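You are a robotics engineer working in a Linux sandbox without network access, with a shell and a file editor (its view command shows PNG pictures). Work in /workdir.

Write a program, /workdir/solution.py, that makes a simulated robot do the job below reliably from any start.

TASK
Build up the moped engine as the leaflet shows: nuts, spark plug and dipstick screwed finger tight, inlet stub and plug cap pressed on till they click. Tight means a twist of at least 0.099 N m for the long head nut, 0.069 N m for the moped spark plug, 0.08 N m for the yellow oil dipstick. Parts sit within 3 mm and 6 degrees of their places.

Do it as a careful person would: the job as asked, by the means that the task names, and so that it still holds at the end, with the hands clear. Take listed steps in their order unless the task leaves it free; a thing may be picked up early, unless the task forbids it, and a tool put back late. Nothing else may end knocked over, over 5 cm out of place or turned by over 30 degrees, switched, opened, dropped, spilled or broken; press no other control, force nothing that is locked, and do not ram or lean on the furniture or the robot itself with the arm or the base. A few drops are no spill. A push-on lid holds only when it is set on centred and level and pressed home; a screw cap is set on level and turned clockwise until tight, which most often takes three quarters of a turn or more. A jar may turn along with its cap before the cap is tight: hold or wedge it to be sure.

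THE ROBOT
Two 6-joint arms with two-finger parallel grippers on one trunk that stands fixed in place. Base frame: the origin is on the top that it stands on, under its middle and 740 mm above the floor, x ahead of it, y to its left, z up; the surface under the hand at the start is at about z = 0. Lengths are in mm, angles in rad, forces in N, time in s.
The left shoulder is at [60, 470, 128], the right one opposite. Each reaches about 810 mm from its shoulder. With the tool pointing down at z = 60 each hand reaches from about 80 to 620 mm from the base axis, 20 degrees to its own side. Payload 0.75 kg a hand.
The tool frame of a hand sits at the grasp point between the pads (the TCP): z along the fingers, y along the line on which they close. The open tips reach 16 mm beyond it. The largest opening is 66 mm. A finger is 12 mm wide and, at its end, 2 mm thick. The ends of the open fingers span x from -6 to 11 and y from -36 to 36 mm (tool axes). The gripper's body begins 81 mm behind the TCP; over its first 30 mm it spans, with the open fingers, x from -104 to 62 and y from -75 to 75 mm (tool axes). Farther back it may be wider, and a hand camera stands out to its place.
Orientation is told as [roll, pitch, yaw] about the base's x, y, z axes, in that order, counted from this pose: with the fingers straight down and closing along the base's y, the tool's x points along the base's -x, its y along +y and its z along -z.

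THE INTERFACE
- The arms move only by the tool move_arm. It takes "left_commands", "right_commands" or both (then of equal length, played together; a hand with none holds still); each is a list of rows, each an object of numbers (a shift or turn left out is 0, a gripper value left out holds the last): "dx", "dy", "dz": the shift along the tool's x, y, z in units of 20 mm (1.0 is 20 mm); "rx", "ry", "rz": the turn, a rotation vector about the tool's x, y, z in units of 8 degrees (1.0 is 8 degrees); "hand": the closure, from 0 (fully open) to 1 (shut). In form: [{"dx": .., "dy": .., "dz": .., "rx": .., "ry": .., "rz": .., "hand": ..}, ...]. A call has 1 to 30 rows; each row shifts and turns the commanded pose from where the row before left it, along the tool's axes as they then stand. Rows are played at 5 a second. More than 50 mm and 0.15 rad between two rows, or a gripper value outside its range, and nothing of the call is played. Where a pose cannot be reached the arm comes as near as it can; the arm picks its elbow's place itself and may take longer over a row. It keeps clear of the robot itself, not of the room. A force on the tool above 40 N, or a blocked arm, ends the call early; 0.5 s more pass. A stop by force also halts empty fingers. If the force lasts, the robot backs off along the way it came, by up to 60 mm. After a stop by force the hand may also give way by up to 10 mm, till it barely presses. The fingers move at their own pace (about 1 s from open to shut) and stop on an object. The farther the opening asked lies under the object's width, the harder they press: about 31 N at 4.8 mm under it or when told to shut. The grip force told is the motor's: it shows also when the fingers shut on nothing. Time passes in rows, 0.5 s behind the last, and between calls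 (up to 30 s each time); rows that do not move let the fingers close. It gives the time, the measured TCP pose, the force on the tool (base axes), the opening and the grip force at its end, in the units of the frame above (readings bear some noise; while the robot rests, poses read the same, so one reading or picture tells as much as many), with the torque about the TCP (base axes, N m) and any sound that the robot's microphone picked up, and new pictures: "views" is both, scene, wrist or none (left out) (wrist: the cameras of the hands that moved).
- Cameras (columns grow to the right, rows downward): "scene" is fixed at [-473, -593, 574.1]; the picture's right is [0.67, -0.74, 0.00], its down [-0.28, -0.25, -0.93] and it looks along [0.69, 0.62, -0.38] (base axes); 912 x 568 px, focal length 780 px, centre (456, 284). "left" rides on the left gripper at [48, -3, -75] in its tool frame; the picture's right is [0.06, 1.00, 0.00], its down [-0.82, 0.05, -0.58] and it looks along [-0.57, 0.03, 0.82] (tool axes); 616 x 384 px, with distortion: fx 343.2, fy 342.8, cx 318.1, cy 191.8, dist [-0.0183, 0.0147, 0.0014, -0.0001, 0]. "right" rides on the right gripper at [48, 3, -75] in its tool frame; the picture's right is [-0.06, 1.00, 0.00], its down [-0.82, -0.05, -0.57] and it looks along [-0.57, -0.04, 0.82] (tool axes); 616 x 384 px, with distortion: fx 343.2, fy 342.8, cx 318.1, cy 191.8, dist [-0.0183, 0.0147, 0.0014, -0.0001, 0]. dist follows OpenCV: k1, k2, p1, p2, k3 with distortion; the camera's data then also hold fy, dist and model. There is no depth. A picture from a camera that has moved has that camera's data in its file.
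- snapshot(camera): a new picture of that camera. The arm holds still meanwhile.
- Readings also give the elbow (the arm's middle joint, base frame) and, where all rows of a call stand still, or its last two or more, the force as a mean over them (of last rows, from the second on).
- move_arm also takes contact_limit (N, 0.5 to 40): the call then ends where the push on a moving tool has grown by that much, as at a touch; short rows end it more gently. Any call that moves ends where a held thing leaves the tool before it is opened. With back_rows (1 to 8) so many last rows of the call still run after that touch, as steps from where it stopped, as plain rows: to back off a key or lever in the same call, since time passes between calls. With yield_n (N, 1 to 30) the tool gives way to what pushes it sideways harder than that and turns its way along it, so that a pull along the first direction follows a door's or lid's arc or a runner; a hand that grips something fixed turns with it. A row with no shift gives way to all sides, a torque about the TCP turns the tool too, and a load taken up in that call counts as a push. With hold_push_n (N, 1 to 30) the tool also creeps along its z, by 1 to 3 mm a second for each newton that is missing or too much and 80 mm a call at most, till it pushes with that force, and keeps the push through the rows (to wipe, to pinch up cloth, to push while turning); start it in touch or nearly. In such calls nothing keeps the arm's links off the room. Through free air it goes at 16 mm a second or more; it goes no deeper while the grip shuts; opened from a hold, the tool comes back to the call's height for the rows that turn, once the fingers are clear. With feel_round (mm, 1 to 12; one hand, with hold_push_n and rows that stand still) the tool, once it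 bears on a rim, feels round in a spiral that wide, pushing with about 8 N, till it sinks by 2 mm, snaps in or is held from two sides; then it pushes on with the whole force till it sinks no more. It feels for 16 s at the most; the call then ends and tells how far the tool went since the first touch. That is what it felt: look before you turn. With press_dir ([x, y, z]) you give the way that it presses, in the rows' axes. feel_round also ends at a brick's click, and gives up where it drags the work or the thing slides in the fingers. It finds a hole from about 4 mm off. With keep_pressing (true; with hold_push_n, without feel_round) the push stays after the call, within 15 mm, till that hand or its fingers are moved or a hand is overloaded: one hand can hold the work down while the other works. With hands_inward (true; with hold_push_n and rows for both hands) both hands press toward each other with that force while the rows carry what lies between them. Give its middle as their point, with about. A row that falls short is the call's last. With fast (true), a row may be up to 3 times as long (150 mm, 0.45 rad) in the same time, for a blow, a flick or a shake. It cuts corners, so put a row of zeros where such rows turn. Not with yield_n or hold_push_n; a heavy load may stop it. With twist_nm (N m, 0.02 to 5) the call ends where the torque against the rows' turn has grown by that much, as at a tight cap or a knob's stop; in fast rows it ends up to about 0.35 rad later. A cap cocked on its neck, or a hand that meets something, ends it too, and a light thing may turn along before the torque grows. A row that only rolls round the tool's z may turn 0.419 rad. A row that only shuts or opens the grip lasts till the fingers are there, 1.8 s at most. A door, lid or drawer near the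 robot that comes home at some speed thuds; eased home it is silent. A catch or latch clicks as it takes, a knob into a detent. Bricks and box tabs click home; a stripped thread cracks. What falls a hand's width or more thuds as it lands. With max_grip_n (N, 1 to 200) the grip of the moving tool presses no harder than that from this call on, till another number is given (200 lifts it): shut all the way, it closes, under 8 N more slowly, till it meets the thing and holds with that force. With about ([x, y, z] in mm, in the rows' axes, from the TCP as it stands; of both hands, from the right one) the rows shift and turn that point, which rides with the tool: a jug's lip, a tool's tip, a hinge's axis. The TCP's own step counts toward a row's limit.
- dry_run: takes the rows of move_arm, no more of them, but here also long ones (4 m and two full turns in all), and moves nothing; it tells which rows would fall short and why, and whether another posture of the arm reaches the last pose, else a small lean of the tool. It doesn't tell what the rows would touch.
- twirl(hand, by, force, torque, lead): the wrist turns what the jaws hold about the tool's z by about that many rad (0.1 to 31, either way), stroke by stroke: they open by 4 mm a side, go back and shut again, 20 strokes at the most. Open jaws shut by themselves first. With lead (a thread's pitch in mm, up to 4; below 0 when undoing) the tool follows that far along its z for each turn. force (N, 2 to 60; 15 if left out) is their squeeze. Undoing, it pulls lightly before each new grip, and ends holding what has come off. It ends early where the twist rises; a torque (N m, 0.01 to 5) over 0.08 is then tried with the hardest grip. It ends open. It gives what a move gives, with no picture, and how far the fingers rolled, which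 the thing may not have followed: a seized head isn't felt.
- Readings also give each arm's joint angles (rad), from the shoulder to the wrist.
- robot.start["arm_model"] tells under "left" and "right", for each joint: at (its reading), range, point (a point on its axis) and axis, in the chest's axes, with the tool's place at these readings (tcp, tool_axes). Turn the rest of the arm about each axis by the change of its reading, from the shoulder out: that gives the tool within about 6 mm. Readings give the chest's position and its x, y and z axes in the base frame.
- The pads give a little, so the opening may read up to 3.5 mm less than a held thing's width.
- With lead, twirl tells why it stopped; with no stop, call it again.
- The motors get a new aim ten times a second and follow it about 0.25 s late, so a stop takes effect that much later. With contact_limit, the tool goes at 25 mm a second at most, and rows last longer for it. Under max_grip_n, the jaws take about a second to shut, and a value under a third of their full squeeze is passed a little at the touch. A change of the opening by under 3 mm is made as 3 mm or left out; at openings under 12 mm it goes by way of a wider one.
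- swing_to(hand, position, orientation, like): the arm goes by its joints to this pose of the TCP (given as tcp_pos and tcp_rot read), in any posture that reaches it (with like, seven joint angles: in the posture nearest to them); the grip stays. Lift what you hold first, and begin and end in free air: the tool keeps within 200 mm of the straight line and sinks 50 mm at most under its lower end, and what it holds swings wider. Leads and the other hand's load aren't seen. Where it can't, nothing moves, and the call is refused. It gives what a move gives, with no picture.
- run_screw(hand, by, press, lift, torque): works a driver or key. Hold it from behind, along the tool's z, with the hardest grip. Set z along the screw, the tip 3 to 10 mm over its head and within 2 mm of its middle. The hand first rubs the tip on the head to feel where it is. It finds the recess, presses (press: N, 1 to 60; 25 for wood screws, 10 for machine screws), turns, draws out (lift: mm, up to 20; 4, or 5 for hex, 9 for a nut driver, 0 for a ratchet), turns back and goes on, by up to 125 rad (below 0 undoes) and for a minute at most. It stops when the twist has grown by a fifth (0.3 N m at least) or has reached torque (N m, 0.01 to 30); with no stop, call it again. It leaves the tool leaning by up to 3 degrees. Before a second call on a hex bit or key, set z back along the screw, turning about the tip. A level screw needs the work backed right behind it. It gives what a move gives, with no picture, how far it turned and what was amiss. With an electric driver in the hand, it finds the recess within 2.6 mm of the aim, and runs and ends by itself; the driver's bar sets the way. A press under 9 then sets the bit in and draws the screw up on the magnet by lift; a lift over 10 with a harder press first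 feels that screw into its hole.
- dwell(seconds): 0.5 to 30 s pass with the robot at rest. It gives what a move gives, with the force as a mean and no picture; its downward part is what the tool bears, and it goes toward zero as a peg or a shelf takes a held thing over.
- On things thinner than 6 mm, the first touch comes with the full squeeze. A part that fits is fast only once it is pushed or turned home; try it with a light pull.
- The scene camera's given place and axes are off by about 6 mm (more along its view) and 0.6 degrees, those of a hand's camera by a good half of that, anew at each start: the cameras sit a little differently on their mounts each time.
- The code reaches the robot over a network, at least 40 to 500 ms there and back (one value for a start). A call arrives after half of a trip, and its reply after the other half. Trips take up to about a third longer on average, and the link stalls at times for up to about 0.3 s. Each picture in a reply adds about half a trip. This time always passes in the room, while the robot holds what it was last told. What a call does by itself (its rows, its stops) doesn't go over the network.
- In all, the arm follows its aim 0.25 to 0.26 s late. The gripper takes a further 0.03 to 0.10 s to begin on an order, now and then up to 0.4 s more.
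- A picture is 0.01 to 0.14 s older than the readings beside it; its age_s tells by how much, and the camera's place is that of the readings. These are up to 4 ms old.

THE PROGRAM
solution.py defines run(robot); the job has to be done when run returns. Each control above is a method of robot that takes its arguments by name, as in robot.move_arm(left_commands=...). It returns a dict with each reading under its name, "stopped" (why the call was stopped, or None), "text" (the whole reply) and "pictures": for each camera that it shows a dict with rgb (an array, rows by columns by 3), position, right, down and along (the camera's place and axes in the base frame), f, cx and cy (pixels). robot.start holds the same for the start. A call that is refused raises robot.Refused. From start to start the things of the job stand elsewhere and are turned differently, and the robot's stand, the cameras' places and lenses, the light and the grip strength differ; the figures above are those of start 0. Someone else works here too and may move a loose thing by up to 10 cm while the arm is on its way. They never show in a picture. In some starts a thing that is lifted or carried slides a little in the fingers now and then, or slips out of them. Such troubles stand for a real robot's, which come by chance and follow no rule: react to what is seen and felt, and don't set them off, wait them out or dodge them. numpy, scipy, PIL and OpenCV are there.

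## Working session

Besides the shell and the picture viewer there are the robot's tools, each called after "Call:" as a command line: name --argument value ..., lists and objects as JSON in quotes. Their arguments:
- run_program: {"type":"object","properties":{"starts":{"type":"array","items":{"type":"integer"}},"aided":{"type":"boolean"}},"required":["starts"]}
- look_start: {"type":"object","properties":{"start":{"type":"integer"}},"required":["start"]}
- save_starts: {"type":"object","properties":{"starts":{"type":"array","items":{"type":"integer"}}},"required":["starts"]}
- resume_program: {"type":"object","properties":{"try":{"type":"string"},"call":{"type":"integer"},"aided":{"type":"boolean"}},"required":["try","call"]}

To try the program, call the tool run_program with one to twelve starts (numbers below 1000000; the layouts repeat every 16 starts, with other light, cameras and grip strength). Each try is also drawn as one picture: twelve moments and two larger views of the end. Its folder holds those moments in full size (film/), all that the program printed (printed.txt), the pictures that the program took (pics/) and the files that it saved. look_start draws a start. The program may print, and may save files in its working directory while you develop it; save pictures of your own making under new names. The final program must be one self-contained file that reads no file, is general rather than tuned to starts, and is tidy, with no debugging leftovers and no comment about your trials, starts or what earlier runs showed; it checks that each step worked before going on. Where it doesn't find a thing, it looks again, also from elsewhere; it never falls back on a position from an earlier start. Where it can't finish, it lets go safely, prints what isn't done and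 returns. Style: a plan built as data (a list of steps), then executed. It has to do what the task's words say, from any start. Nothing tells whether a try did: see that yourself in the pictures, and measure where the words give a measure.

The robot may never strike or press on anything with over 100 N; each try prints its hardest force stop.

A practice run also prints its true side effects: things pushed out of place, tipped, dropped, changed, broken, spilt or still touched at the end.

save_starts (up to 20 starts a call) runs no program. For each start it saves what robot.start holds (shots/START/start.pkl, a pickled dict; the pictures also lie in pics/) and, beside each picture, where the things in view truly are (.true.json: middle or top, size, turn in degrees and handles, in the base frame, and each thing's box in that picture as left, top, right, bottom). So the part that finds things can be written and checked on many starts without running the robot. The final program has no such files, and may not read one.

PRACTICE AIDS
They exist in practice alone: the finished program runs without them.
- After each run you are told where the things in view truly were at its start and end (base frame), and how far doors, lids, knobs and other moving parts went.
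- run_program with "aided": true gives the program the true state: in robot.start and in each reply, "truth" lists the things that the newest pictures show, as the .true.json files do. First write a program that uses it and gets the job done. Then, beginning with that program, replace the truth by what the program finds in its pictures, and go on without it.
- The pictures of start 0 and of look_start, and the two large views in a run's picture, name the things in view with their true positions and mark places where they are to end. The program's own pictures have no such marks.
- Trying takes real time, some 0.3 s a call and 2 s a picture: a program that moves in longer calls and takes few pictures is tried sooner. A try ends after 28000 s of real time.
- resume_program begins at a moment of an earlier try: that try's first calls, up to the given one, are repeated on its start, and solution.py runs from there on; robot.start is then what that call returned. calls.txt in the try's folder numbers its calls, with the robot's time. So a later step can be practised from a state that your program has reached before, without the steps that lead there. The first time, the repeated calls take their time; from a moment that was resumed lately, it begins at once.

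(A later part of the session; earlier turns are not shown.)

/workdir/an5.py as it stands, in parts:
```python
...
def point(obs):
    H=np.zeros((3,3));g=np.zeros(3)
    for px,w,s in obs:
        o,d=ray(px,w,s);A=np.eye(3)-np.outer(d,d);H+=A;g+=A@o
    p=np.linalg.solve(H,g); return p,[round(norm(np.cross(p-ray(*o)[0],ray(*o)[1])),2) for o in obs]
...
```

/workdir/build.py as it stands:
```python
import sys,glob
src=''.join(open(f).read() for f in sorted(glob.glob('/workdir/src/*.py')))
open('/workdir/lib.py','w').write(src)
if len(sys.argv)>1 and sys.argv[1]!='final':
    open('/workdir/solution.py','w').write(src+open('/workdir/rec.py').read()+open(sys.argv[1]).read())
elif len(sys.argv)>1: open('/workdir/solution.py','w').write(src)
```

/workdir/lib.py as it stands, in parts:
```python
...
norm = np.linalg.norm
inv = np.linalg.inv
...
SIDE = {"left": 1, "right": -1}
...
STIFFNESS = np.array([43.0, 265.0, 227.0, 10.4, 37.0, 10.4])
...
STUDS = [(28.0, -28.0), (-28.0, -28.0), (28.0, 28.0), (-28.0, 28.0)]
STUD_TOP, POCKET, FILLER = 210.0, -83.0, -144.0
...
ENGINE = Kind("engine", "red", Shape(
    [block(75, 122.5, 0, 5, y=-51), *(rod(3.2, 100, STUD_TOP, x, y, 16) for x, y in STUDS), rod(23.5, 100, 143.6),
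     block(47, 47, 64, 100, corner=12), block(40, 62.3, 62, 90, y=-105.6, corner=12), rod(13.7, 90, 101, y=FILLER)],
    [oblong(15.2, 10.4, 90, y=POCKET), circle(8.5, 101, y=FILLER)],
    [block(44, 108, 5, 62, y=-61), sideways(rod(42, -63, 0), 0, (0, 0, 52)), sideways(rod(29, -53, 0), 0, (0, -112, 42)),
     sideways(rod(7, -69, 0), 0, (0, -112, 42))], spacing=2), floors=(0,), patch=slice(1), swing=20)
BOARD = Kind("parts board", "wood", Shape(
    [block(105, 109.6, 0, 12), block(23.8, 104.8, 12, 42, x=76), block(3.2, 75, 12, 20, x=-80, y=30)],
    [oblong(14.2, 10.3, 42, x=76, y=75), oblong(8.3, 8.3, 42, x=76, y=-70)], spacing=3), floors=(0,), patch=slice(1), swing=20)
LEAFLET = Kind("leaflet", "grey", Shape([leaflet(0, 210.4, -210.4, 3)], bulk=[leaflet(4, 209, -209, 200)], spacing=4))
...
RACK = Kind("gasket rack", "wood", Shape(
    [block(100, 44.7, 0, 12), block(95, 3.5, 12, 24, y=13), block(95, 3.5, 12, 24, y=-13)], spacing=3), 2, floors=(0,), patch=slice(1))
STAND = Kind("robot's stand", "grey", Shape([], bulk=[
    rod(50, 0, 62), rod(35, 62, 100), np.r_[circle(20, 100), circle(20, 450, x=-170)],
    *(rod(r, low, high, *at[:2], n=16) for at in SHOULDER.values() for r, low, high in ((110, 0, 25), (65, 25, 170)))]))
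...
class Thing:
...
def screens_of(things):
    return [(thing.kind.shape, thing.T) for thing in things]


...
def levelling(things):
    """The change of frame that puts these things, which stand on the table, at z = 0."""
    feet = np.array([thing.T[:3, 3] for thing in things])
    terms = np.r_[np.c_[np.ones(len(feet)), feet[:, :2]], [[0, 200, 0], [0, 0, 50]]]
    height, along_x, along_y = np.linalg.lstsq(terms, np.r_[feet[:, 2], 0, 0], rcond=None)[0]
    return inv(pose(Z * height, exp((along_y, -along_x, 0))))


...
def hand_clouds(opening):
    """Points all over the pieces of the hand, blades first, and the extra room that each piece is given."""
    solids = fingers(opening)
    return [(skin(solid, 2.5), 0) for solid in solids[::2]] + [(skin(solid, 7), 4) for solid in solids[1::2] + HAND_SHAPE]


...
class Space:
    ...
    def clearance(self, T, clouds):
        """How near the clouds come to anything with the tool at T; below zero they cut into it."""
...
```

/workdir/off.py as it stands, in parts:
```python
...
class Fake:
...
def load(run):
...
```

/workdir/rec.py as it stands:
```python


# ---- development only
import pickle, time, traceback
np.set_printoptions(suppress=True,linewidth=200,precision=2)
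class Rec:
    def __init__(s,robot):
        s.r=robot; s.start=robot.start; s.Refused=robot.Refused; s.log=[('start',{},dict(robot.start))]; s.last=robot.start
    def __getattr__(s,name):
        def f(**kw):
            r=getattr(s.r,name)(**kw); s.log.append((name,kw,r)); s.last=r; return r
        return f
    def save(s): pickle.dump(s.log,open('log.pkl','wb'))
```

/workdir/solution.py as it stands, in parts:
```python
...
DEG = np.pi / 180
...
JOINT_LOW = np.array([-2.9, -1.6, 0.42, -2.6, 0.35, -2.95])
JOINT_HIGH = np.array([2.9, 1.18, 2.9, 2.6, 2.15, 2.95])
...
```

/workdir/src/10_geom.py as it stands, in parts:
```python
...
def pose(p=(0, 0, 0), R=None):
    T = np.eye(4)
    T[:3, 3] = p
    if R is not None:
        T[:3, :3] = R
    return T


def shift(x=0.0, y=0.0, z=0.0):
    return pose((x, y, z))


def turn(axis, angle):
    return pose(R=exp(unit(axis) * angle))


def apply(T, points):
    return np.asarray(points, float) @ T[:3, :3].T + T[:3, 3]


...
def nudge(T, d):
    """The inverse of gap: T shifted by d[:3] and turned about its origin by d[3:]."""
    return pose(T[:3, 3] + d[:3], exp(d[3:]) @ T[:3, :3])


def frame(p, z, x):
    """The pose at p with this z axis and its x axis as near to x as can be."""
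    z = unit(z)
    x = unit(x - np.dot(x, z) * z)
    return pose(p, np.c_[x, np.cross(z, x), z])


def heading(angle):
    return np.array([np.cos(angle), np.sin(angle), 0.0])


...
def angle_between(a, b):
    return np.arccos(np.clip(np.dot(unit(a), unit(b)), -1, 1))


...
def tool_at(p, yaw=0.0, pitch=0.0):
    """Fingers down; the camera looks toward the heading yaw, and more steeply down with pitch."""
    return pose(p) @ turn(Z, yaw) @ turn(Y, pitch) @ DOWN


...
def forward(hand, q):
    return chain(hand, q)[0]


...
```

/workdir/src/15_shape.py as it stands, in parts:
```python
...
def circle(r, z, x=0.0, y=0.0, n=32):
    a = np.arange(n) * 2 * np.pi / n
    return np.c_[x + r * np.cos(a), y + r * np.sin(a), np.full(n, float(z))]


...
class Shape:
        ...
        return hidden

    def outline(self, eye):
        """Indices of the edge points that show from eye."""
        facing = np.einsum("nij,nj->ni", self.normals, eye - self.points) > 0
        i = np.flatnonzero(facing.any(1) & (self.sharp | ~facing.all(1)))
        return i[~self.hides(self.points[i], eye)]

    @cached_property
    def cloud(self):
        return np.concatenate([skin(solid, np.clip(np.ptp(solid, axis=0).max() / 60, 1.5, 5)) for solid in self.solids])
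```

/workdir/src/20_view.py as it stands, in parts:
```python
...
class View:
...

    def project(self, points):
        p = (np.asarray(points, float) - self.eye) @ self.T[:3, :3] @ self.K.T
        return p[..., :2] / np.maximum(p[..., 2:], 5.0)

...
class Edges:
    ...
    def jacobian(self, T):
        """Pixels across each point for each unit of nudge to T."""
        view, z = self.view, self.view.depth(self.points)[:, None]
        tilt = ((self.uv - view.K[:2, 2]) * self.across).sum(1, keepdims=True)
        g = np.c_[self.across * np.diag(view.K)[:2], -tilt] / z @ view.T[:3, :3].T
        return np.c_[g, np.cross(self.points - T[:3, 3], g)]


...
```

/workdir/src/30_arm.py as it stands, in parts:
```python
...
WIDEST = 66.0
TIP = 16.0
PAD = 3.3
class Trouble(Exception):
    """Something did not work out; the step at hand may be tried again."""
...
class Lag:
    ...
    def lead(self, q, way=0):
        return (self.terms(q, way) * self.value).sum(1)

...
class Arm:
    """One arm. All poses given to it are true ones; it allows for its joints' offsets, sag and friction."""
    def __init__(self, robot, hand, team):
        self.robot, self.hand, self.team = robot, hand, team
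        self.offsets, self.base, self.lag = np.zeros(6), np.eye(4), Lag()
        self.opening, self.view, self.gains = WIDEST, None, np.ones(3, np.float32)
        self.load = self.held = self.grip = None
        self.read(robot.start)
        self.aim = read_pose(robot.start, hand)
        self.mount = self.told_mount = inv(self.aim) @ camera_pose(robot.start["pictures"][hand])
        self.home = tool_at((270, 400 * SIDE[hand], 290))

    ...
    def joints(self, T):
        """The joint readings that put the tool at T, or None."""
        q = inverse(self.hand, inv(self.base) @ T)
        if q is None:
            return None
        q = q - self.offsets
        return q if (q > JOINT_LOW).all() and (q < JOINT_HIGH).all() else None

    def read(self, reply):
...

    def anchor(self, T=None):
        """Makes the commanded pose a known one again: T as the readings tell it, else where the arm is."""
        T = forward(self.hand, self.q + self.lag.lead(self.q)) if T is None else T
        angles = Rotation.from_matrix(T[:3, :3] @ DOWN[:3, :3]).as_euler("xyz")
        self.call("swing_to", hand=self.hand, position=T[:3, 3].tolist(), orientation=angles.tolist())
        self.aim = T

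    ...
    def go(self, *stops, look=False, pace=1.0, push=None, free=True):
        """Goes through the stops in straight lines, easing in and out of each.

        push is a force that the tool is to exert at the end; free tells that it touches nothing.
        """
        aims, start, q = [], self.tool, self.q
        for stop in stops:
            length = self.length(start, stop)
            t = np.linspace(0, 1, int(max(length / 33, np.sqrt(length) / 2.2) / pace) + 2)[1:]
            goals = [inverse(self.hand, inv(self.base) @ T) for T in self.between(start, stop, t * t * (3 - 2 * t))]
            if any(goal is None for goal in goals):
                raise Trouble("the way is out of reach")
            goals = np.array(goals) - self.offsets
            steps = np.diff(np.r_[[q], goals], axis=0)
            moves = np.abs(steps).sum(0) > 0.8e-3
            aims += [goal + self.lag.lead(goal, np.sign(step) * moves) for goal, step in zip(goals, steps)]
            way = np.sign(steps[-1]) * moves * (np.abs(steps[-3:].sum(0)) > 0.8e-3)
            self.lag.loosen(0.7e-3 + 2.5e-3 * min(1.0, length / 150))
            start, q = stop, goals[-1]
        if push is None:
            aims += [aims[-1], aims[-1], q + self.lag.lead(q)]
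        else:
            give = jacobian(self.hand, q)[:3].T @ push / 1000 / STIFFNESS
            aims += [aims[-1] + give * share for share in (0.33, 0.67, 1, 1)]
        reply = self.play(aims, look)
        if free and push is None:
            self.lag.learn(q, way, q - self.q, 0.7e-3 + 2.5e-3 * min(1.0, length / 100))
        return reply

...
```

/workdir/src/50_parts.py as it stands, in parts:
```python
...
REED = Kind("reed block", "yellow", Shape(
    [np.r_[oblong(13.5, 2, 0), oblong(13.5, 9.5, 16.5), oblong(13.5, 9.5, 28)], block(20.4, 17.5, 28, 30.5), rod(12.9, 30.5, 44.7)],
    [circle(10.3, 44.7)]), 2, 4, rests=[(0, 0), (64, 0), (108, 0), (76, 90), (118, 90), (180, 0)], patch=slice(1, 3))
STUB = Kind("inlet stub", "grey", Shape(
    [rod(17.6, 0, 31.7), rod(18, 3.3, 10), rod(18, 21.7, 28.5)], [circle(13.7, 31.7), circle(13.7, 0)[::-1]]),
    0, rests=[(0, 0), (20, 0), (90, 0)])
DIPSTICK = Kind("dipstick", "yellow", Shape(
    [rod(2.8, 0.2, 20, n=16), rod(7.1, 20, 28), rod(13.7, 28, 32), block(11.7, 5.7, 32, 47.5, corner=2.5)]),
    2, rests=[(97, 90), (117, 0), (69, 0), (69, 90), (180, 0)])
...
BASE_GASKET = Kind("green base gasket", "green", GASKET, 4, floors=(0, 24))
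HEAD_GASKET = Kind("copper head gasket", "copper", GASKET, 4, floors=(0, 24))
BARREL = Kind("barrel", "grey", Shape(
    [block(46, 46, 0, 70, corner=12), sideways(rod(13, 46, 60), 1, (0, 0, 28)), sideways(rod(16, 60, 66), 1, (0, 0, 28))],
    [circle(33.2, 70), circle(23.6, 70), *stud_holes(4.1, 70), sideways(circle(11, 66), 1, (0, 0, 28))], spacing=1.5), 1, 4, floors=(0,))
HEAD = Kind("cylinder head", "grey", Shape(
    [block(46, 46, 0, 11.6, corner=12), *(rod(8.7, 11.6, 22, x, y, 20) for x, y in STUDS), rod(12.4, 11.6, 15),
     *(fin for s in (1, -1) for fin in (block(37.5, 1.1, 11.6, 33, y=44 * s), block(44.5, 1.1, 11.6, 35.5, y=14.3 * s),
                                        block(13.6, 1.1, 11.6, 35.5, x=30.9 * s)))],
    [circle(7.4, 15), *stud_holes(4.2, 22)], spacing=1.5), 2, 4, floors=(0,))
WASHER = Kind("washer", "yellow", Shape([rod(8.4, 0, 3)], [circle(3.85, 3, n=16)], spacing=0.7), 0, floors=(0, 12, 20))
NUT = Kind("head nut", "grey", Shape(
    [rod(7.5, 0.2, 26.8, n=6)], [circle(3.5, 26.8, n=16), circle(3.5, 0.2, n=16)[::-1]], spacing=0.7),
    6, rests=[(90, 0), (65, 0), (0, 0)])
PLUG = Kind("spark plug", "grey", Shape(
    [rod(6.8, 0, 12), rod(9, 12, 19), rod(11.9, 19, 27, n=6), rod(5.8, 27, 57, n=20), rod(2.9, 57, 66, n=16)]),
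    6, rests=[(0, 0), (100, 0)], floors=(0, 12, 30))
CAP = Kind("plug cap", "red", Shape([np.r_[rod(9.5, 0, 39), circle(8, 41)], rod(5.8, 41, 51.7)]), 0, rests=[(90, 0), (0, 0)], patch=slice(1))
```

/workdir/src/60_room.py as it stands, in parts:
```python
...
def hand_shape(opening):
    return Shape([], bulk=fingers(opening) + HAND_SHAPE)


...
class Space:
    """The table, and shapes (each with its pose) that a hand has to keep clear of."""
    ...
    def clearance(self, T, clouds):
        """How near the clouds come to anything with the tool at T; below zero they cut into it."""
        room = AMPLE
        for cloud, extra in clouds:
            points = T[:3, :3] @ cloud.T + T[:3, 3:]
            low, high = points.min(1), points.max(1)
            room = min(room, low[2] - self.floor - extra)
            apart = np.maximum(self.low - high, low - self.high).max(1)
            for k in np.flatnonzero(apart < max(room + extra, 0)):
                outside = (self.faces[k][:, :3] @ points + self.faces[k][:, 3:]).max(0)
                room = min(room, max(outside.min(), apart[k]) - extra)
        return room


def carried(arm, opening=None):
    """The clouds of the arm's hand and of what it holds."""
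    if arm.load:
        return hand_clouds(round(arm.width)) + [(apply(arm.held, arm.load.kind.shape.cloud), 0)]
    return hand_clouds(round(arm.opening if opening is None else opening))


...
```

View /tmp/m.png

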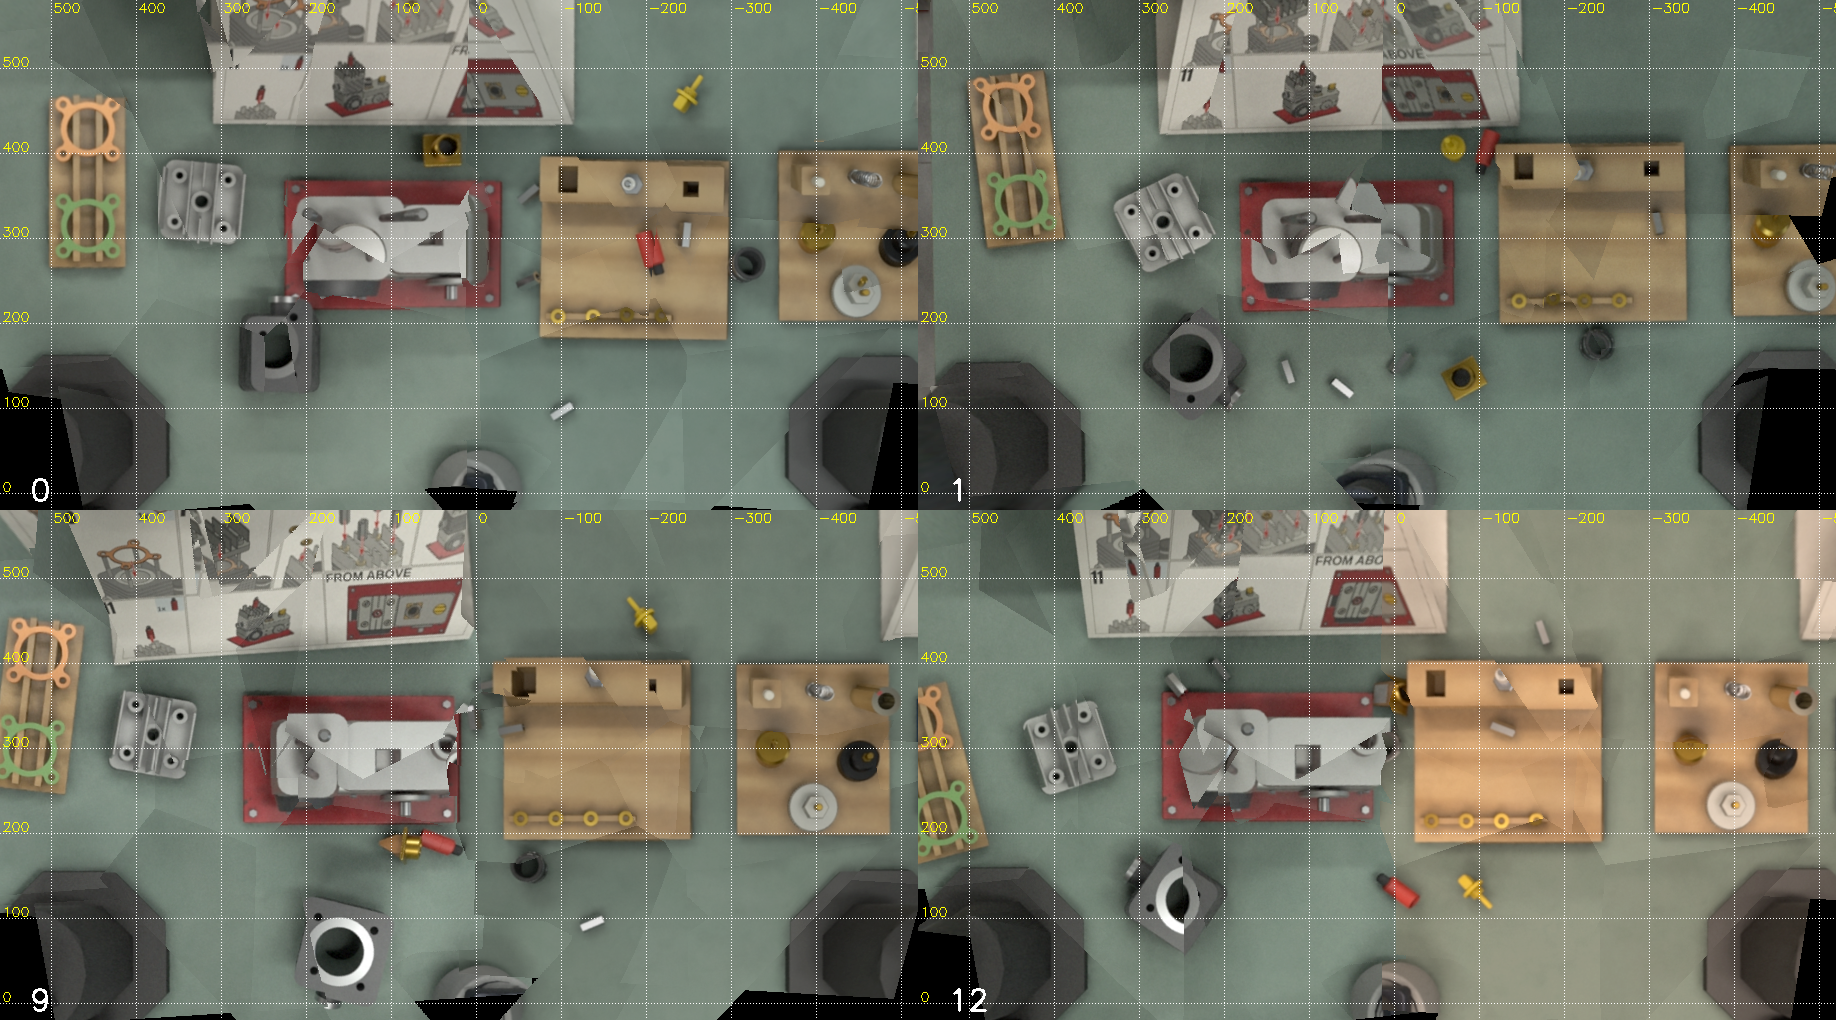

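```bash
cd /workdir && cat > src/65_grips.py <<'E'


# ------------------------------------------------------------------- grips

class Waist:
    """A level z of a part at which the fingers can close on a certain width.

    headings are those, in degrees, along which they can close (None: any). out is how far the place lies off
    the part's axis that way, and off where it is to lie along the tool's x.
    """

    def __init__(self, z, width, headings=None, out=0.0, off=PAD):
        self.z, self.width, self.out, self.off, self.round = z, width, out, off, headings is None
        self.angles = np.radians(range(0, 180, 15) if self.round else headings)


class Holds:
    """How a kind of part is held: from above with the fingertips down to the waist top, or at one of the sides.

    stands tells that it can be left upright on the table. squeeze and weight are in N.
    """

    def __init__(self, top, sides=(), stands=True, squeeze=200, weight=0.0):
        self.top, self.sides, self.stands, self.squeeze, self.weight = top, sides, stands, squeeze, weight


HOLDS = {
    REED: Holds(Waist(33, 25.8), [Waist(18, 27, [0]), Waist(22, 19, [90]), Waist(38, 25.8)]),
    STUB: Holds(Waist(17, 36), [Waist(7, 36)]),
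    DIPSTICK: Holds(Waist(34, 11.4, [90], off=0), [Waist(21, 14.2), Waist(24, 14.2)], stands=False),
    BASE_GASKET: Holds(Waist(-3, 61, [0, 90]), squeeze=6),
    HEAD_GASKET: Holds(Waist(-3, 61, [0, 90]), squeeze=6),
    BARREL: Holds(Waist(52, 22.4, [0, 90, 180, 270], out=34.8), weight=2.0),
    HEAD: Holds(Waist(18, 30.8, [90]), weight=1.0),
    WASHER: Holds(Waist(-1.5, 16.8), squeeze=15),
    NUT: Holds(Waist(15, 14, [30, 90, 150], off=0), [Waist(4, 14.5)]),
    PLUG: Holds(Waist(40, 11.6, off=0), [Waist(22, 22)]),
    CAP: Holds(Waist(24, 19), [Waist(10, 19)]),
}


class Grip:
    """A hold on a part at a waist; T is the tool's pose in the part's frame.

    lean is 90 degrees for a grip from the part's top and 0 for one from its side; the fingertips reach depth
    beyond the point at.
    """

    def __init__(self, waist, at, closing, lean, depth):
        approach = np.cos(lean) * np.cross(Z, closing) - np.sin(lean) * Z
        across = np.cross(closing, approach)
        self.T = frame(at - waist.off * across - (TIP - depth) * approach, approach, across)
        self.waist, self.width, self.at, self.depth, self.from_top = waist, waist.width, at, depth, lean > 89 * DEG


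@lru_cache(maxsize=None)
def top_grips(kind):
    waist = HOLDS[kind].top
    return [Grip(waist, Z * (waist.z + 4) + waist.out * heading(a), side * heading(a), 90 * DEG, 4)
            for a in waist.angles for side in (1, -1)]


def side_grips(kind, T):
    """Grips from the side on a part at pose T; each comes as a list of ever shallower ones."""
    level = np.arctan2(-T[2, 0], T[2, 1])
    for waist in HOLDS[kind].sides:
        for a in waist.angles + level * waist.round:
            for side in (1, -1):
                for lean in np.radians(range(-90, 46, 15)):
                    for flip in (1, -1):
                        grips = [Grip(waist, Z * waist.z, side * heading(a), lean, depth) for depth in (9, 7, 5.5, 4, 3)]
                        for grip in grips:
                            grip.T = grip.T @ turn(Z, 0) if flip > 0 else grip.T
                        yield grips
E
python3 - <<'E'
import re
p='/workdir/src/65_grips.py'; s=open(p).read()
i=s.index('class Grip:')
s=s[:i]+'''class Grip:
    """A hold at a waist of a part, with the fingertips depth beyond the point at; T is the tool in the part's frame."""

    def __init__(self, waist, at, approach, closing, depth):
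        across = np.cross(closing, approach)
        self.T = frame(at - waist.off * across - (TIP - depth) * approach, approach, across)
        self.waist, self.width, self.at, self.depth = waist, waist.width, at, depth


@lru_cache(maxsize=None)
def top_grips(kind):
    waist = HOLDS[kind].top
    return [Grip(waist, Z * (waist.z + 4) + waist.out * heading(a), -Z, side * heading(a), 4)
            for a in waist.angles for side in (1, -1)]


def side_grips(kind, T):
    """Grips that come down on the side of a part at pose T, each as a list of ever shallower ones."""
    level = np.arctan2(-T[2, 0], T[2, 1])
    for waist in HOLDS[kind].sides:
        for closing in map(heading, waist.angles + level * waist.round):
            for lean in np.radians(range(-225, 46, 15)):
                approach = np.cos(lean) * np.cross(Z, closing) - np.sin(lean) * Z
                if T[2, :3] @ approach < -0.6 and abs(T[2, :3] @ closing) < 0.52:
                    for side in (1, -1):
                        yield [Grip(waist, Z * waist.z, approach, side * closing, depth) for depth in (9, 7, 5.5, 4, 3)]


def ends_of(kind, T):
    """The pose of a part, and for one whose ends are alike also that with its ends changed over."""
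    return [T, T @ shift(z=27) @ turn(X, np.pi)] if kind is NUT else [T]


def spun_like(kind, T, like):
    """T turned about its own z to lie as like does, where that makes next to no difference to the part."""
    return frame(T[:3, 3], T[:3, 2], like[:3, 0]) if kind.turns in (0, 6) else T


def comfort(arm, T):
    """How well the arm reaches T: at most 0, and minus infinity if it does not."""
    q = arm.joints(T)
    if q is None:
        return -np.inf
    cramped = np.maximum(0.45 - np.minimum(q - JOINT_LOW, JOINT_HIGH - q), 0)
    return -8 * (cramped ** 2).sum() - 0.05 * q[5] ** 2 - 0.3 * q[3] ** 2


def widest_room(space, T, width):
    """The room that fingers about to close on this width have on both their sides, and the opening for it."""
    return max((min(margin, space.clearance(T, hand_clouds(opening))), opening)
               for margin in (6, 4, 2.5) for opening in [min(round(width + 2 * margin), round(WIDEST))])
'''
open(p,'w').write(s)
E
python3 - <<'E'
import pickle
log=pickle.load(open('/workdir/runs/011_start0/log.pkl','rb'))
print(log[3][2].keys()); print(log[3][2]['text'])
E
cat runs/011_start0/calls.txt | head -8; ls runs/011_start0
```

```text
dict_keys(['stopped', 'text', 'clock', 'left_tcp_pos', 'left_tcp_rot', 'left_ft_force', 'left_wrist_torque', 'left_gripper_width', 'left_gripper_force', 'left_joint angles', 'left_elbow', 'right_tcp_pos', 'right_tcp_rot', 'right_ft_force', 'right_wrist_torque', 'right_gripper_width', 'right_gripper_force', 'right_joint angles', 'right_elbow', "left joints allow a turn about the tool's z of", 'chest position', 'chest axes', 'pictures'])
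clock: 6.2
left_tcp_pos: [249.9, 480.2, 260.8]
left_tcp_rot: [0.004, 0.351, 0.003]
left_ft_force: [-1.2, -0.2, -1.4]
left_wrist_torque: [0.02, 0.02, 0.05]
left_gripper_width: 66.0
left_gripper_force: 0.1
left_joint angles: [-0.038, -0.33, 0.0, 1.843, -0.016, 1.979, -0.04]
left_elbow: [18.8, 468.1, 431.1]
right_tcp_pos: [271.2, -399.1, 286.4]
right_tcp_rot: [-0.005, 0.015, 0.005]
right_ft_force: [1.2, 1.2, 2.2]
right_wrist_torque: [-0.02, 0.01, -0.08]
right_gripper_width: 66.0
right_gripper_force: 0.1
right_joint angles: [0.323, -0.419, 0.0, 1.789, 0.0, 1.789, 0.318]
right_elbow: [-4.0, -491.9, 425.9]
left joints allow a turn about the tool's z of: [2.967, -2.967]
chest position: [0.1, 0.1, 127.9]
chest axes: [[1.0, 0.0, 0.0], [0.0, 1.0, 0.0], [0.0, 0.0, 1.0]]
1 1.7 s swing_to
2 3.9 s swing_to
3 6.2 s move_arm
4 9.9 s move_arm
5 13.0 s move_arm
6 17.4 s move_arm
7 21.0 s move_arm
8 24.3 s move_arm
cal.pkl
calls.txt
film
film.png
log.pkl
pics
printed.txt
solution.py
```

```bash
cd /workdir && cat src/65_grips.py | sed -n 1,200p && python3 build.py && python3 -c "import lib; print('ok')"
```

```text
# ------------------------------------------------------------------- grips

class Waist:
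    """A level z of a part at which the fingers can close on a certain width.

    headings are those, in degrees, along which they can close (None: any). out is how far the place lies off
    the part's axis that way, and off where it is to lie along the tool's x.
    """

    def __init__(self, z, width, headings=None, out=0.0, off=PAD):
        self.z, self.width, self.out, self.off, self.round = z, width, out, off, headings is None
        self.angles = np.radians(range(0, 180, 15) if self.round else headings)


class Holds:
    """How a kind of part is held: from above with the fingertips down to the waist top, or at one of the sides.

    stands tells that it can be left upright on the table. squeeze and weight are in N.
    """

    def __init__(self, top, sides=(), stands=True, squeeze=200, weight=0.0):
        self.top, self.sides, self.stands, self.squeeze, self.weight = top, sides, stands, squeeze, weight


HOLDS = {
    REED: Holds(Waist(33, 25.8), [Waist(18, 27, [0]), Waist(22, 19, [90]), Waist(38, 25.8)]),
    STUB: Holds(Waist(17, 36), [Waist(7, 36)]),
    DIPSTICK: Holds(Waist(34, 11.4, [90], off=0), [Waist(21, 14.2), Waist(24, 14.2)], stands=False),
    BASE_GASKET: Holds(Waist(-3, 61, [0, 90]), squeeze=6),
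    HEAD_GASKET: Holds(Waist(-3, 61, [0, 90]), squeeze=6),
    BARREL: Holds(Waist(52, 22.4, [0, 90, 180, 270], out=34.8), weight=2.0),
    HEAD: Holds(Waist(18, 30.8, [90]), weight=1.0),
    WASHER: Holds(Waist(-1.5, 16.8), squeeze=15),
    NUT: Holds(Waist(15, 14, [30, 90, 150], off=0), [Waist(4, 14.5)]),
    PLUG: Holds(Waist(40, 11.6, off=0), [Waist(22, 22)]),
    CAP: Holds(Waist(24, 19), [Waist(10, 19)]),
}


class Grip:
    """A hold at a waist of a part, with the fingertips depth beyond the point at; T is the tool in the part's frame."""

    def __init__(self, waist, at, approach, closing, depth):
        across = np.cross(closing, approach)
        self.T = frame(at - waist.off * across - (TIP - depth) * approach, approach, across)
        self.waist, self.width, self.at, self.depth = waist, waist.width, at, depth


@lru_cache(maxsize=None)
def top_grips(kind):
    waist = HOLDS[kind].top
    return [Grip(waist, Z * (waist.z + 4) + waist.out * heading(a), -Z, side * heading(a), 4)
            for a in waist.angles for side in (1, -1)]


def side_grips(kind, T):
    """Grips that come down on the side of a part at pose T, each as a list of ever shallower ones."""
    level = np.arctan2(-T[2, 0], T[2, 1])
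    for waist in HOLDS[kind].sides:
        for closing in map(heading, waist.angles + level * waist.round):
            for lean in np.radians(range(-225, 46, 15)):
                approach = np.cos(lean) * np.cross(Z, closing) - np.sin(lean) * Z
                if T[2, :3] @ approach < -0.6 and abs(T[2, :3] @ closing) < 0.52:
                    for side in (1, -1):
                        yield [Grip(waist, Z * waist.z, approach, side * closing, depth) for depth in (9, 7, 5.5, 4, 3)]


def ends_of(kind, T):
    """The pose of a part, and for one whose ends are alike also that with its ends changed over."""
    return [T, T @ shift(z=27) @ turn(X, np.pi)] if kind is NUT else [T]


def spun_like(kind, T, like):
    """T turned about its own z to lie as like does, where that makes next to no difference to the part."""
    return frame(T[:3, 3], T[:3, 2], like[:3, 0]) if kind.turns in (0, 6) else T


def comfort(arm, T):
    """How well the arm reaches T: at most 0, and minus infinity if it does not."""
    q = arm.joints(T)
    if q is None:
        return -np.inf
    cramped = np.maximum(0.45 - np.minimum(q - JOINT_LOW, JOINT_HIGH - q), 0)
    return -8 * (cramped ** 2).sum() - 0.05 * q[5] ** 2 - 0.3 * q[3] ** 2


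def widest_room(space, T, width):
    """The room that fingers about to close on this width have on both their sides, and the opening for it."""
    return max((min(margin, space.clearance(T, hand_clouds(opening))), opening)
               for margin in (6, 4, 2.5) for opening in [min(round(width + 2 * margin), round(WIDEST))])
ok
```

```bash
cd /workdir && python3 - <<'E'
p='src/20_view.py'; s=open(p).read()
s=s.replace('''    def project(self, points):
        p = (np''','''    def relative_to(self, T):
        """This view as it is in the frame at pose T."""
        view = copy(self)
        view.tool, view.T = inv(T) @ self.tool, inv(T) @ self.T
        view.eye = view.T[:3, 3]
        return view

    def project(self, points):
        p = (np''')
open(p,'w').write(s)
p='src/15_shape.py'; s=open(p).read()
s=s.replace('''    @cached_property
    def cloud''','''    def around(self, point, radius):
        """This shape with only the edges near a point."""
        shape, near = copy(self), norm(self.points - point, axis=1) < radius
        for name in ("points", "along", "length", "normals", "sharp"):
            setattr(shape, name, getattr(self, name)[near])
        return shape

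    @cached_property
    def cloud''')
open(p,'w').write(s)
p='src/30_arm.py'; s=open(p).read()
s=s.replace('''        self.load = self.held = self.grip = None
''','''        self.load = self.held = self.grip = None
        self.burden = 0.0
''')
s=s.replace('''            aims += [goal + self.lag.lead(goal, np.sign(step) * moves) for goal, step in zip(goals, steps)]''',
'''            aims += [self.aim_for(goal, np.sign(step) * moves) for goal, step in zip(goals, steps)]''')
s=s.replace('''            aims += [aims[-1], aims[-1], q + self.lag.lead(q)]
        else:
            give = jacobian(self.hand, q)[:3].T @ push / 1000 / STIFFNESS
            aims += [aims[-1] + give * share for share in (0.33, 0.67, 1, 1)]''','''            aims += [aims[-1], aims[-1], self.aim_for(q)]
        else:
            aims += [aims[-1] + self.give(q, push) * share for share in (0.33, 0.67, 1, 1)]''')
s=s.replace('''    def anchor(self, T=None):''','''    def give(self, q, force):
        """How far the joints' aims must lie beyond q for the tool to exert this force."""
        return jacobian(self.hand, q)[:3].T @ force / 1000 / STIFFNESS

    def aim_for(self, q, way=0):
        return q + self.lag.lead(q, way) + self.give(q, Z * self.burden)

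    def anchor(self, T=None):''')
s=s.replace("T = forward(self.hand, self.q + self.lag.lead(self.q)) if T is None else T","T = forward(self.hand, self.aim_for(self.q)) if T is None else T")
open(p,'w').write(s)
E
cat > src/68_plan.py <<'E'


# ---------------------------------------------------------------- the plan

class Step:
    """One part to be mounted, with its underside at this place of the engine's frame.

    It meets its guide, the thing that it is lined up with, at the height entry above that place, and is let go
    at the height drop. fixing tells what makes it fast, and twist how tight a screwed part has to be.
    """

    def __init__(self, kind, place, entry, guide=ENGINE, fixing=None, twist=0.0, drop=0.0):
        self.kind, self.seat, self.entry, self.guide = kind, pose(place), entry, guide
        self.fixing, self.twist, self.drop = fixing, twist, drop
        self.turns = 24 if fixing or not kind.turns else kind.turns


PLAN = [
    Step(REED, (0, POCKET, 62), entry=28),
    Step(STUB, (0, POCKET, 93), entry=14, guide=REED, fixing="press"),
    Step(DIPSTICK, (0, FILLER, 73), entry=28, fixing="screw", twist=0.08),
    Step(BASE_GASKET, (0, 0, 100), entry=110, drop=20),
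    Step(BARREL, (0, 0, 102), entry=108),
    Step(HEAD_GASKET, (0, 0, 172), entry=38, drop=4),
    Step(HEAD, (0, 0, 174), entry=36),
    *(Step(WASHER, (x, y, 196), entry=14, drop=2) for x, y in STUDS),
    *(Step(NUT, (x, y, 199), entry=11, fixing="screw", twist=0.099) for x, y in STUDS),
    Step(PLUG, (0, 0, 177), entry=12, guide=HEAD, fixing="screw", twist=0.069),
    Step(CAP, (0, 0, 220), entry=23, guide=PLUG, fixing="press"),
]
E
cat > src/70_choice.py <<'E'


# ------------------------------------------------------ choosing how to move

HOVER = 8.0
STANDOFF = 32.0


def best_seat(arm, step, engine, held, opening, space):
    """The turn of the step's seat at which this hold suits the arm best, with a score, or None."""
    options = []
    for k in range(step.turns):
        seat = engine.T @ step.seat @ turn(Z, 2 * np.pi * k / step.turns)
        low, high = (seat @ shift(z=height) @ inv(held) for height in (step.drop, step.entry + HOVER + 4))
        score = comfort(arm, low) + comfort(arm, high)
        if score > -np.inf:
            room = space.clearance(shift(z=2) @ low, hand_clouds(round(opening)))
            options += [(score + min(room, 5) / 3, seat)] * (room > -2.5)
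    return max(options, key=lambda option: option[0], default=None)


def meeting(giver, taker, kind, held, width, space, tries=400):
    """A pose in the air at which the taker can take over the part by its top, with that grip, or None."""
    giving = inv(held)
    hand = Space([(hand_shape(round(width)), giving), (hand_shape(round(width + 10)), giving @ shift(z=-10))], table=False)
    grips = [(min(hand.clearance(end @ grip.T @ shift(z=-back), hand_clouds(round(grip.width + 12))) for back in (0, 25)), end, grip)
             for end in ends_of(kind, np.eye(4)) for grip in top_grips(kind)]
    grips = sorted((option for option in grips if option[0] > 1), key=lambda option: -option[0])[:8]
    random, options = np.random.default_rng(0), []
    for k in range(tries * bool(grips)):
        room, end, grip = grips[k % len(grips)]
        taking = end @ grip.T
        between = frame(taking[:3, 3], giving[:3, 2] - taking[:3, 2], giving[:3, 2] + taking[:3, 2] + giving[:3, 0] / 50)
        place = frame(random.uniform((150, -120, 170), (300, 120, 360)), Y * SIDE[taker.hand], -Z)
        T = nudge(place, random.normal(0, (0, 0, 0, 0.3, 0.45, 0.5))) @ inv(between)
        score = comfort(giver, T @ giving) + comfort(taker, T @ taking)
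        if score > -np.inf:
            options.append((score + comfort(taker, T @ taking @ shift(z=-45)) + min(room, 4) / 4 - T[2, 3] / 500, T, end, grip))
    for score, T, end, grip in sorted(options, key=lambda option: -option[0])[:20]:
        tools = (T @ giving, T @ giving @ shift(z=-50), T @ end @ grip.T, T @ end @ grip.T @ shift(z=-45))
        if score > -5 and all(space.clearance(tool, hand_clouds(30)) > 20 for tool in tools):
            return T, end, grip
    return None


def parking(arm, picked, space):
    """A pose on the table, in reach of both arms, at which the arm can leave its load much as it was picked."""
    axis = picked[:3, 2]
    tilt = angle_between(axis, Z)
    lying = pose(R=picked[:3, :3]) if abs(axis[2]) > 0.9999 else \
        turn(np.cross(Z, axis), np.round(tilt / (np.pi / 2)) * np.pi / 2 - tilt) @ pose(R=picked[:3, :3])
    shape = arm.load.kind.shape
    lying = pose(-apply(lying, shape.middle) * (1, 1, 0) - Z * apply(lying, shape.corners)[:, 2].min()) @ lying
    probe = [(np.r_[circle(40, 26, n=24), circle(20, 26, n=12), circle(0, 26, n=1)], 0)]
    low = Space([], table=False, like=space, lifted=26)
    spots = [(low.clearance(shift(x, y), probe) / 10 + sum(comfort(a, tool_at((x, y, 40))) for a in arm.team.values())
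              - norm((x - 160, y)) / 200, x, y) for x in range(80, 330, 12) for y in range(-120, 121, 12)]
    for _, x, y in sorted(spots, reverse=True)[:30]:
        options = []
        for yaw in np.radians(range(0, 360, 30)):
            T = shift(x, y) @ turn(Z, yaw) @ lying
            tool = T @ inv(arm.held)
            score = comfort(arm, tool) + comfort(arm, shift(z=STANDOFF) @ tool)
            if score > -np.inf and space.clearance(shift(z=8) @ tool, hand_clouds(round(arm.width + 12))) > 4:
                options.append((score, T))
        if options:
            return max(options, key=lambda option: option[0])[1]
    raise Trouble("there is no room to put a part down")


def best_pick(step, part, engine, arms, space, bare):
    """The arm, grip, opening and pose of the part with which it gets to its seat most surely.

    space holds all but the part, and bare only what is mounted. Best is a grip that can mount the part;
    next come a part that is handed over, or left upright for the other arm, and last one that is laid aside.
    """
    kind, options, best = step.kind, [], None
    own = Space([(kind.shape, np.eye(4))], table=False)

    @lru_cache(maxsize=None)
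    def mounts(arm, grip):
        return best_seat(arm, step, engine, inv(grip.T), min(grip.width + 8, WIDEST), bare) is not None

    able = [arm for arm in arms if any(mounts(arm, grip) for grip in top_grips(kind)[:8])]
    for T in ends_of(kind, part.T):
        for arm in arms:
            for grips in [[grip] for grip in top_grips(kind)] + list(side_grips(kind, T)):
                tool, top = T @ grips[0].T, grips[0].waist is HOLDS[kind].top
                rank = (0 if arm in able else 3 if HOLDS[kind].stands else 20) if top else 4 if arm.other in able else 9
                ease = comfort(arm, tool) + comfort(arm, tool @ shift(z=-STANDOFF)) - 4 * (1 + tool[2, 2])
                if ease > -np.inf and tool[2, 2] < -0.6:
                    options.append((ease - 6 * (T[2, :3] @ grips[0].T[:3, 1]) ** 2 - rank, rank, arm, T, grips, top))
    for ease, rank, arm, T, grips, top in sorted(options, key=lambda option: -option[0]):
        if best and ease < best[0]:
            break
        for grip in grips:
            tool = T @ grip.T @ shift(z=-3 * top)
            if space.clearance(tool, hand_clouds(round(grip.width + 4))) > 0.3 and \
                    (top or own.clearance(grip.T, hand_clouds(round(grip.width + 2))) > -0.3):
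                room, opening = widest_room(space, tool @ shift(z=-4), grip.width)
                score = ease - max(4 - room, 0) ** 2 / 3 - max(5.5 - grip.depth, 0) / 2 * (not top)
                if (best is None or score > best[0]) and (rank > 0 or mounts(arm, grip)) and \
                        space.clearance(tool @ shift(z=-STANDOFF), hand_clouds(opening)) > 1 and \
                        (rank != 4 or meeting(arm, arm.other, kind, inv(grip.T), grip.width, bare, 100)):
                    best = score, arm, grip, opening, T
                break
    if best is None:
        raise Trouble(f"no hand can get at the {kind.name}")
    return best[1:]
E
python3 - <<'E'
p='/workdir/src/70_choice.py'; s=open(p).read()
s=s.replace('''    probe = [(np.r_[circle(40, 26, n=24), circle(20, 26, n=12), circle(0, 26, n=1)], 0)]
    low = Space([], table=False, like=space, lifted=26)
    spots = [(low.clearance(shift(x, y), probe) / 10 + sum(comfort(a, tool_at((x, y, 40))) for a in arm.team.values())
''','''    spots = [(min(space.free_round(x, y), 70) / 12 + sum(comfort(a, tool_at((x, y, 40))) for a in arm.team.values())
''')
open(p,'w').write(s)
p='/workdir/src/60_room.py'; s=open(p).read()
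s=s.replace('''        return room


def carried''','''        return room

    def free_round(self, x, y):
        """How far the table is free round this spot."""
        apart = np.maximum(np.maximum(self.low[:, :2] - (x, y), (x, y) - self.high[:, :2]), 0)
        return norm(apart[self.low[:, 2] < 100], axis=1).min()


def carried''')
open(p,'w').write(s)
E
cat > an14.py <<'E'
from off import *
import sys,time
KINDS={k.name:k for k in vars(lib).values() if isinstance(k,Kind)}
log=pickle.load(open('runs/011_start0/log.pkl','rb'))
def mk():
    arms={}
    for h in SIDE: arms[h]=Arm(Fake(log[0][2]),h,arms)
    for a in arms.values(): a.q=a.joints(a.home)
    return arms
for k in map(int,sys.argv[1:]):
    things=[Thing(KINDS[n],T) for n,T in pickle.load(open(f'/tmp/things{k}.pkl','rb'))]
    L=levelling([t for t in things if t.kind in (ENGINE,BOARD,RACK,BARREL,HEAD)])
    for t in things[1:]: t.T=L@t.T
    arms=mk(); engine=things[1]; engine.mounted=True; out=[]; t0=time.time()
    for step in PLAN:
        part=next(t for t in things if t.kind is step.kind and not t.mounted); s=step.kind.name.split()[-1][:4]+':'
        if step.kind is REED and part.T[2,2]<-0.9: part.T=pose(part.T[:3,3]*(1,1,0))
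        if step.kind in (WASHER,): part.T=frame(part.T[:3,3],Z,X)
        try:
          for n in range(4):
            space=Space(screens_of([t for t in things if t is not part])); bare=Space(screens_of([t for t in things if t.mounted or t.kind in (LEAFLET,STAND)]))
            arm,grip,opening,T=best_pick(step,part,engine,list(arms.values()),space,bare); part.T=T
            tool=T@grip.T; top=grip.waist is HOLDS[step.kind].top
            room=widest_room(space,tool@shift(z=-4-3*top),grip.width)[0]
            s+=arm.hand[0].upper()+('t' if top else f's{angle_between(-tool[:3,2],Z)/DEG:.0f}d{grip.depth:.0f}')+(f'(r{room:.1f})' if room<3 else '')
            arm.load,arm.held,arm.width=part,inv(grip.T),grip.width
            if top and best_seat(arm,step,engine,arm.held,min(66,grip.width+8),space): break
            if not top and best_seat(arm.other,step,engine,inv(top_grips(step.kind)[0].T),30,space) and meeting(arm,arm.other,step.kind,arm.held,grip.width,space): s+='H'; break
            part.T=parking(arm,T,space); s+=f'P' if step.kind is not WASHER else ''
        except Trouble as e: s+='!'+str(e)
        part.T=engine.T@step.seat; part.mounted=True; out.append(s)
    print(k,f'{time.time()-t0:.0f}s',' '.join(out),flush=True)
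E
python3 build.py; export OMP_NUM_THREADS=1 OPENBLAS_NUM_THREADS=1; (python3 an14.py 0 1 2 3 4 5 6 7 > /tmp/o1 2>&1 &  python3 an14.py 8 9 10 11 12 13 14 15 > /tmp/o2 2>&1; wait); cat /tmp/o1 /tmp/o2
```

```text
Traceback (most recent call last):
  File "/workdir/an14.py", line 22, in <module>
    arm,grip,opening,T=best_pick(step,part,engine,list(arms.values()),space,bare); part.T=T
                       ~~~~~~~~~^^^^^^^^^^^^^^^^^^^^^^^^^^^^^^^^^^^^^^^^^^^^^^^^^
  File "/workdir/lib.py", line 1324, in best_pick
    able = [arm for arm in arms if any(mounts(arm, grip) for grip in top_grips(kind)[:8])]
                                   ~~~^^^^^^^^^^^^^^^^^^^^^^^^^^^^^^^^^^^^^^^^^^^^^^^^^^^
  File "/workdir/lib.py", line 1324, in <genexpr>
    able = [arm for arm in arms if any(mounts(arm, grip) for grip in top_grips(kind)[:8])]
                                       ~~~~~~^^^^^^^^^^^
  File "/workdir/lib.py", line 1322, in mounts
    return best_seat(arm, step, engine, inv(grip.T), min(grip.width + 8, WIDEST), bare) is not None
           ~~~~~~~~~^^^^^^^^^^^^^^^^^^^^^^^^^^^^^^^^^^^^^^^^^^^^^^^^^^^^^^^^^^^^^^^^^^^
  File "/workdir/lib.py", line 1260, in best_seat
    options += [(score + min(room, 5) / 3, seat)] * (room > -2.5)
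               ~~~~~~~~~~~~~~~~~~~~~~~~~~~~~~~~~~~^~~~~~~~~~~~~~~
TypeError: can't multiply sequence by non-int of type 'numpy.bool'
Traceback (most recent call last):
  File "/workdir/an14.py", line 22, in <module>
    arm,grip,opening,T=best_pick(step,part,engine,list(arms.values()),space,bare); part.T=T
                       ~~~~~~~~~^^^^^^^^^^^^^^^^^^^^^^^^^^^^^^^^^^^^^^^^^^^^^^^^^
  File "/workdir/lib.py", line 1324, in best_pick
    able = [arm for arm in arms if any(mounts(arm, grip) for grip in top_grips(kind)[:8])]
                                   ~~~^^^^^^^^^^^^^^^^^^^^^^^^^^^^^^^^^^^^^^^^^^^^^^^^^^^
  File "/workdir/lib.py", line 1324, in <genexpr>
    able = [arm for arm in arms if any(mounts(arm, grip) for grip in top_grips(kind)[:8])]
                                       ~~~~~~^^^^^^^^^^^
  File "/workdir/lib.py", line 1322, in mounts
    return best_seat(arm, step, engine, inv(grip.T), min(grip.width + 8, WIDEST), bare) is not None
           ~~~~~~~~~^^^^^^^^^^^^^^^^^^^^^^^^^^^^^^^^^^^^^^^^^^^^^^^^^^^^^^^^^^^^^^^^^^^
  File "/workdir/lib.py", line 1260, in best_seat
    options += [(score + min(room, 5) / 3, seat)] * (room > -2.5)
               ~~~~~~~~~~~~~~~~~~~~~~~~~~~~~~~~~~~^~~~~~~~~~~~~~~
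TypeError: can't multiply sequence by non-int of type 'numpy.bool'
```

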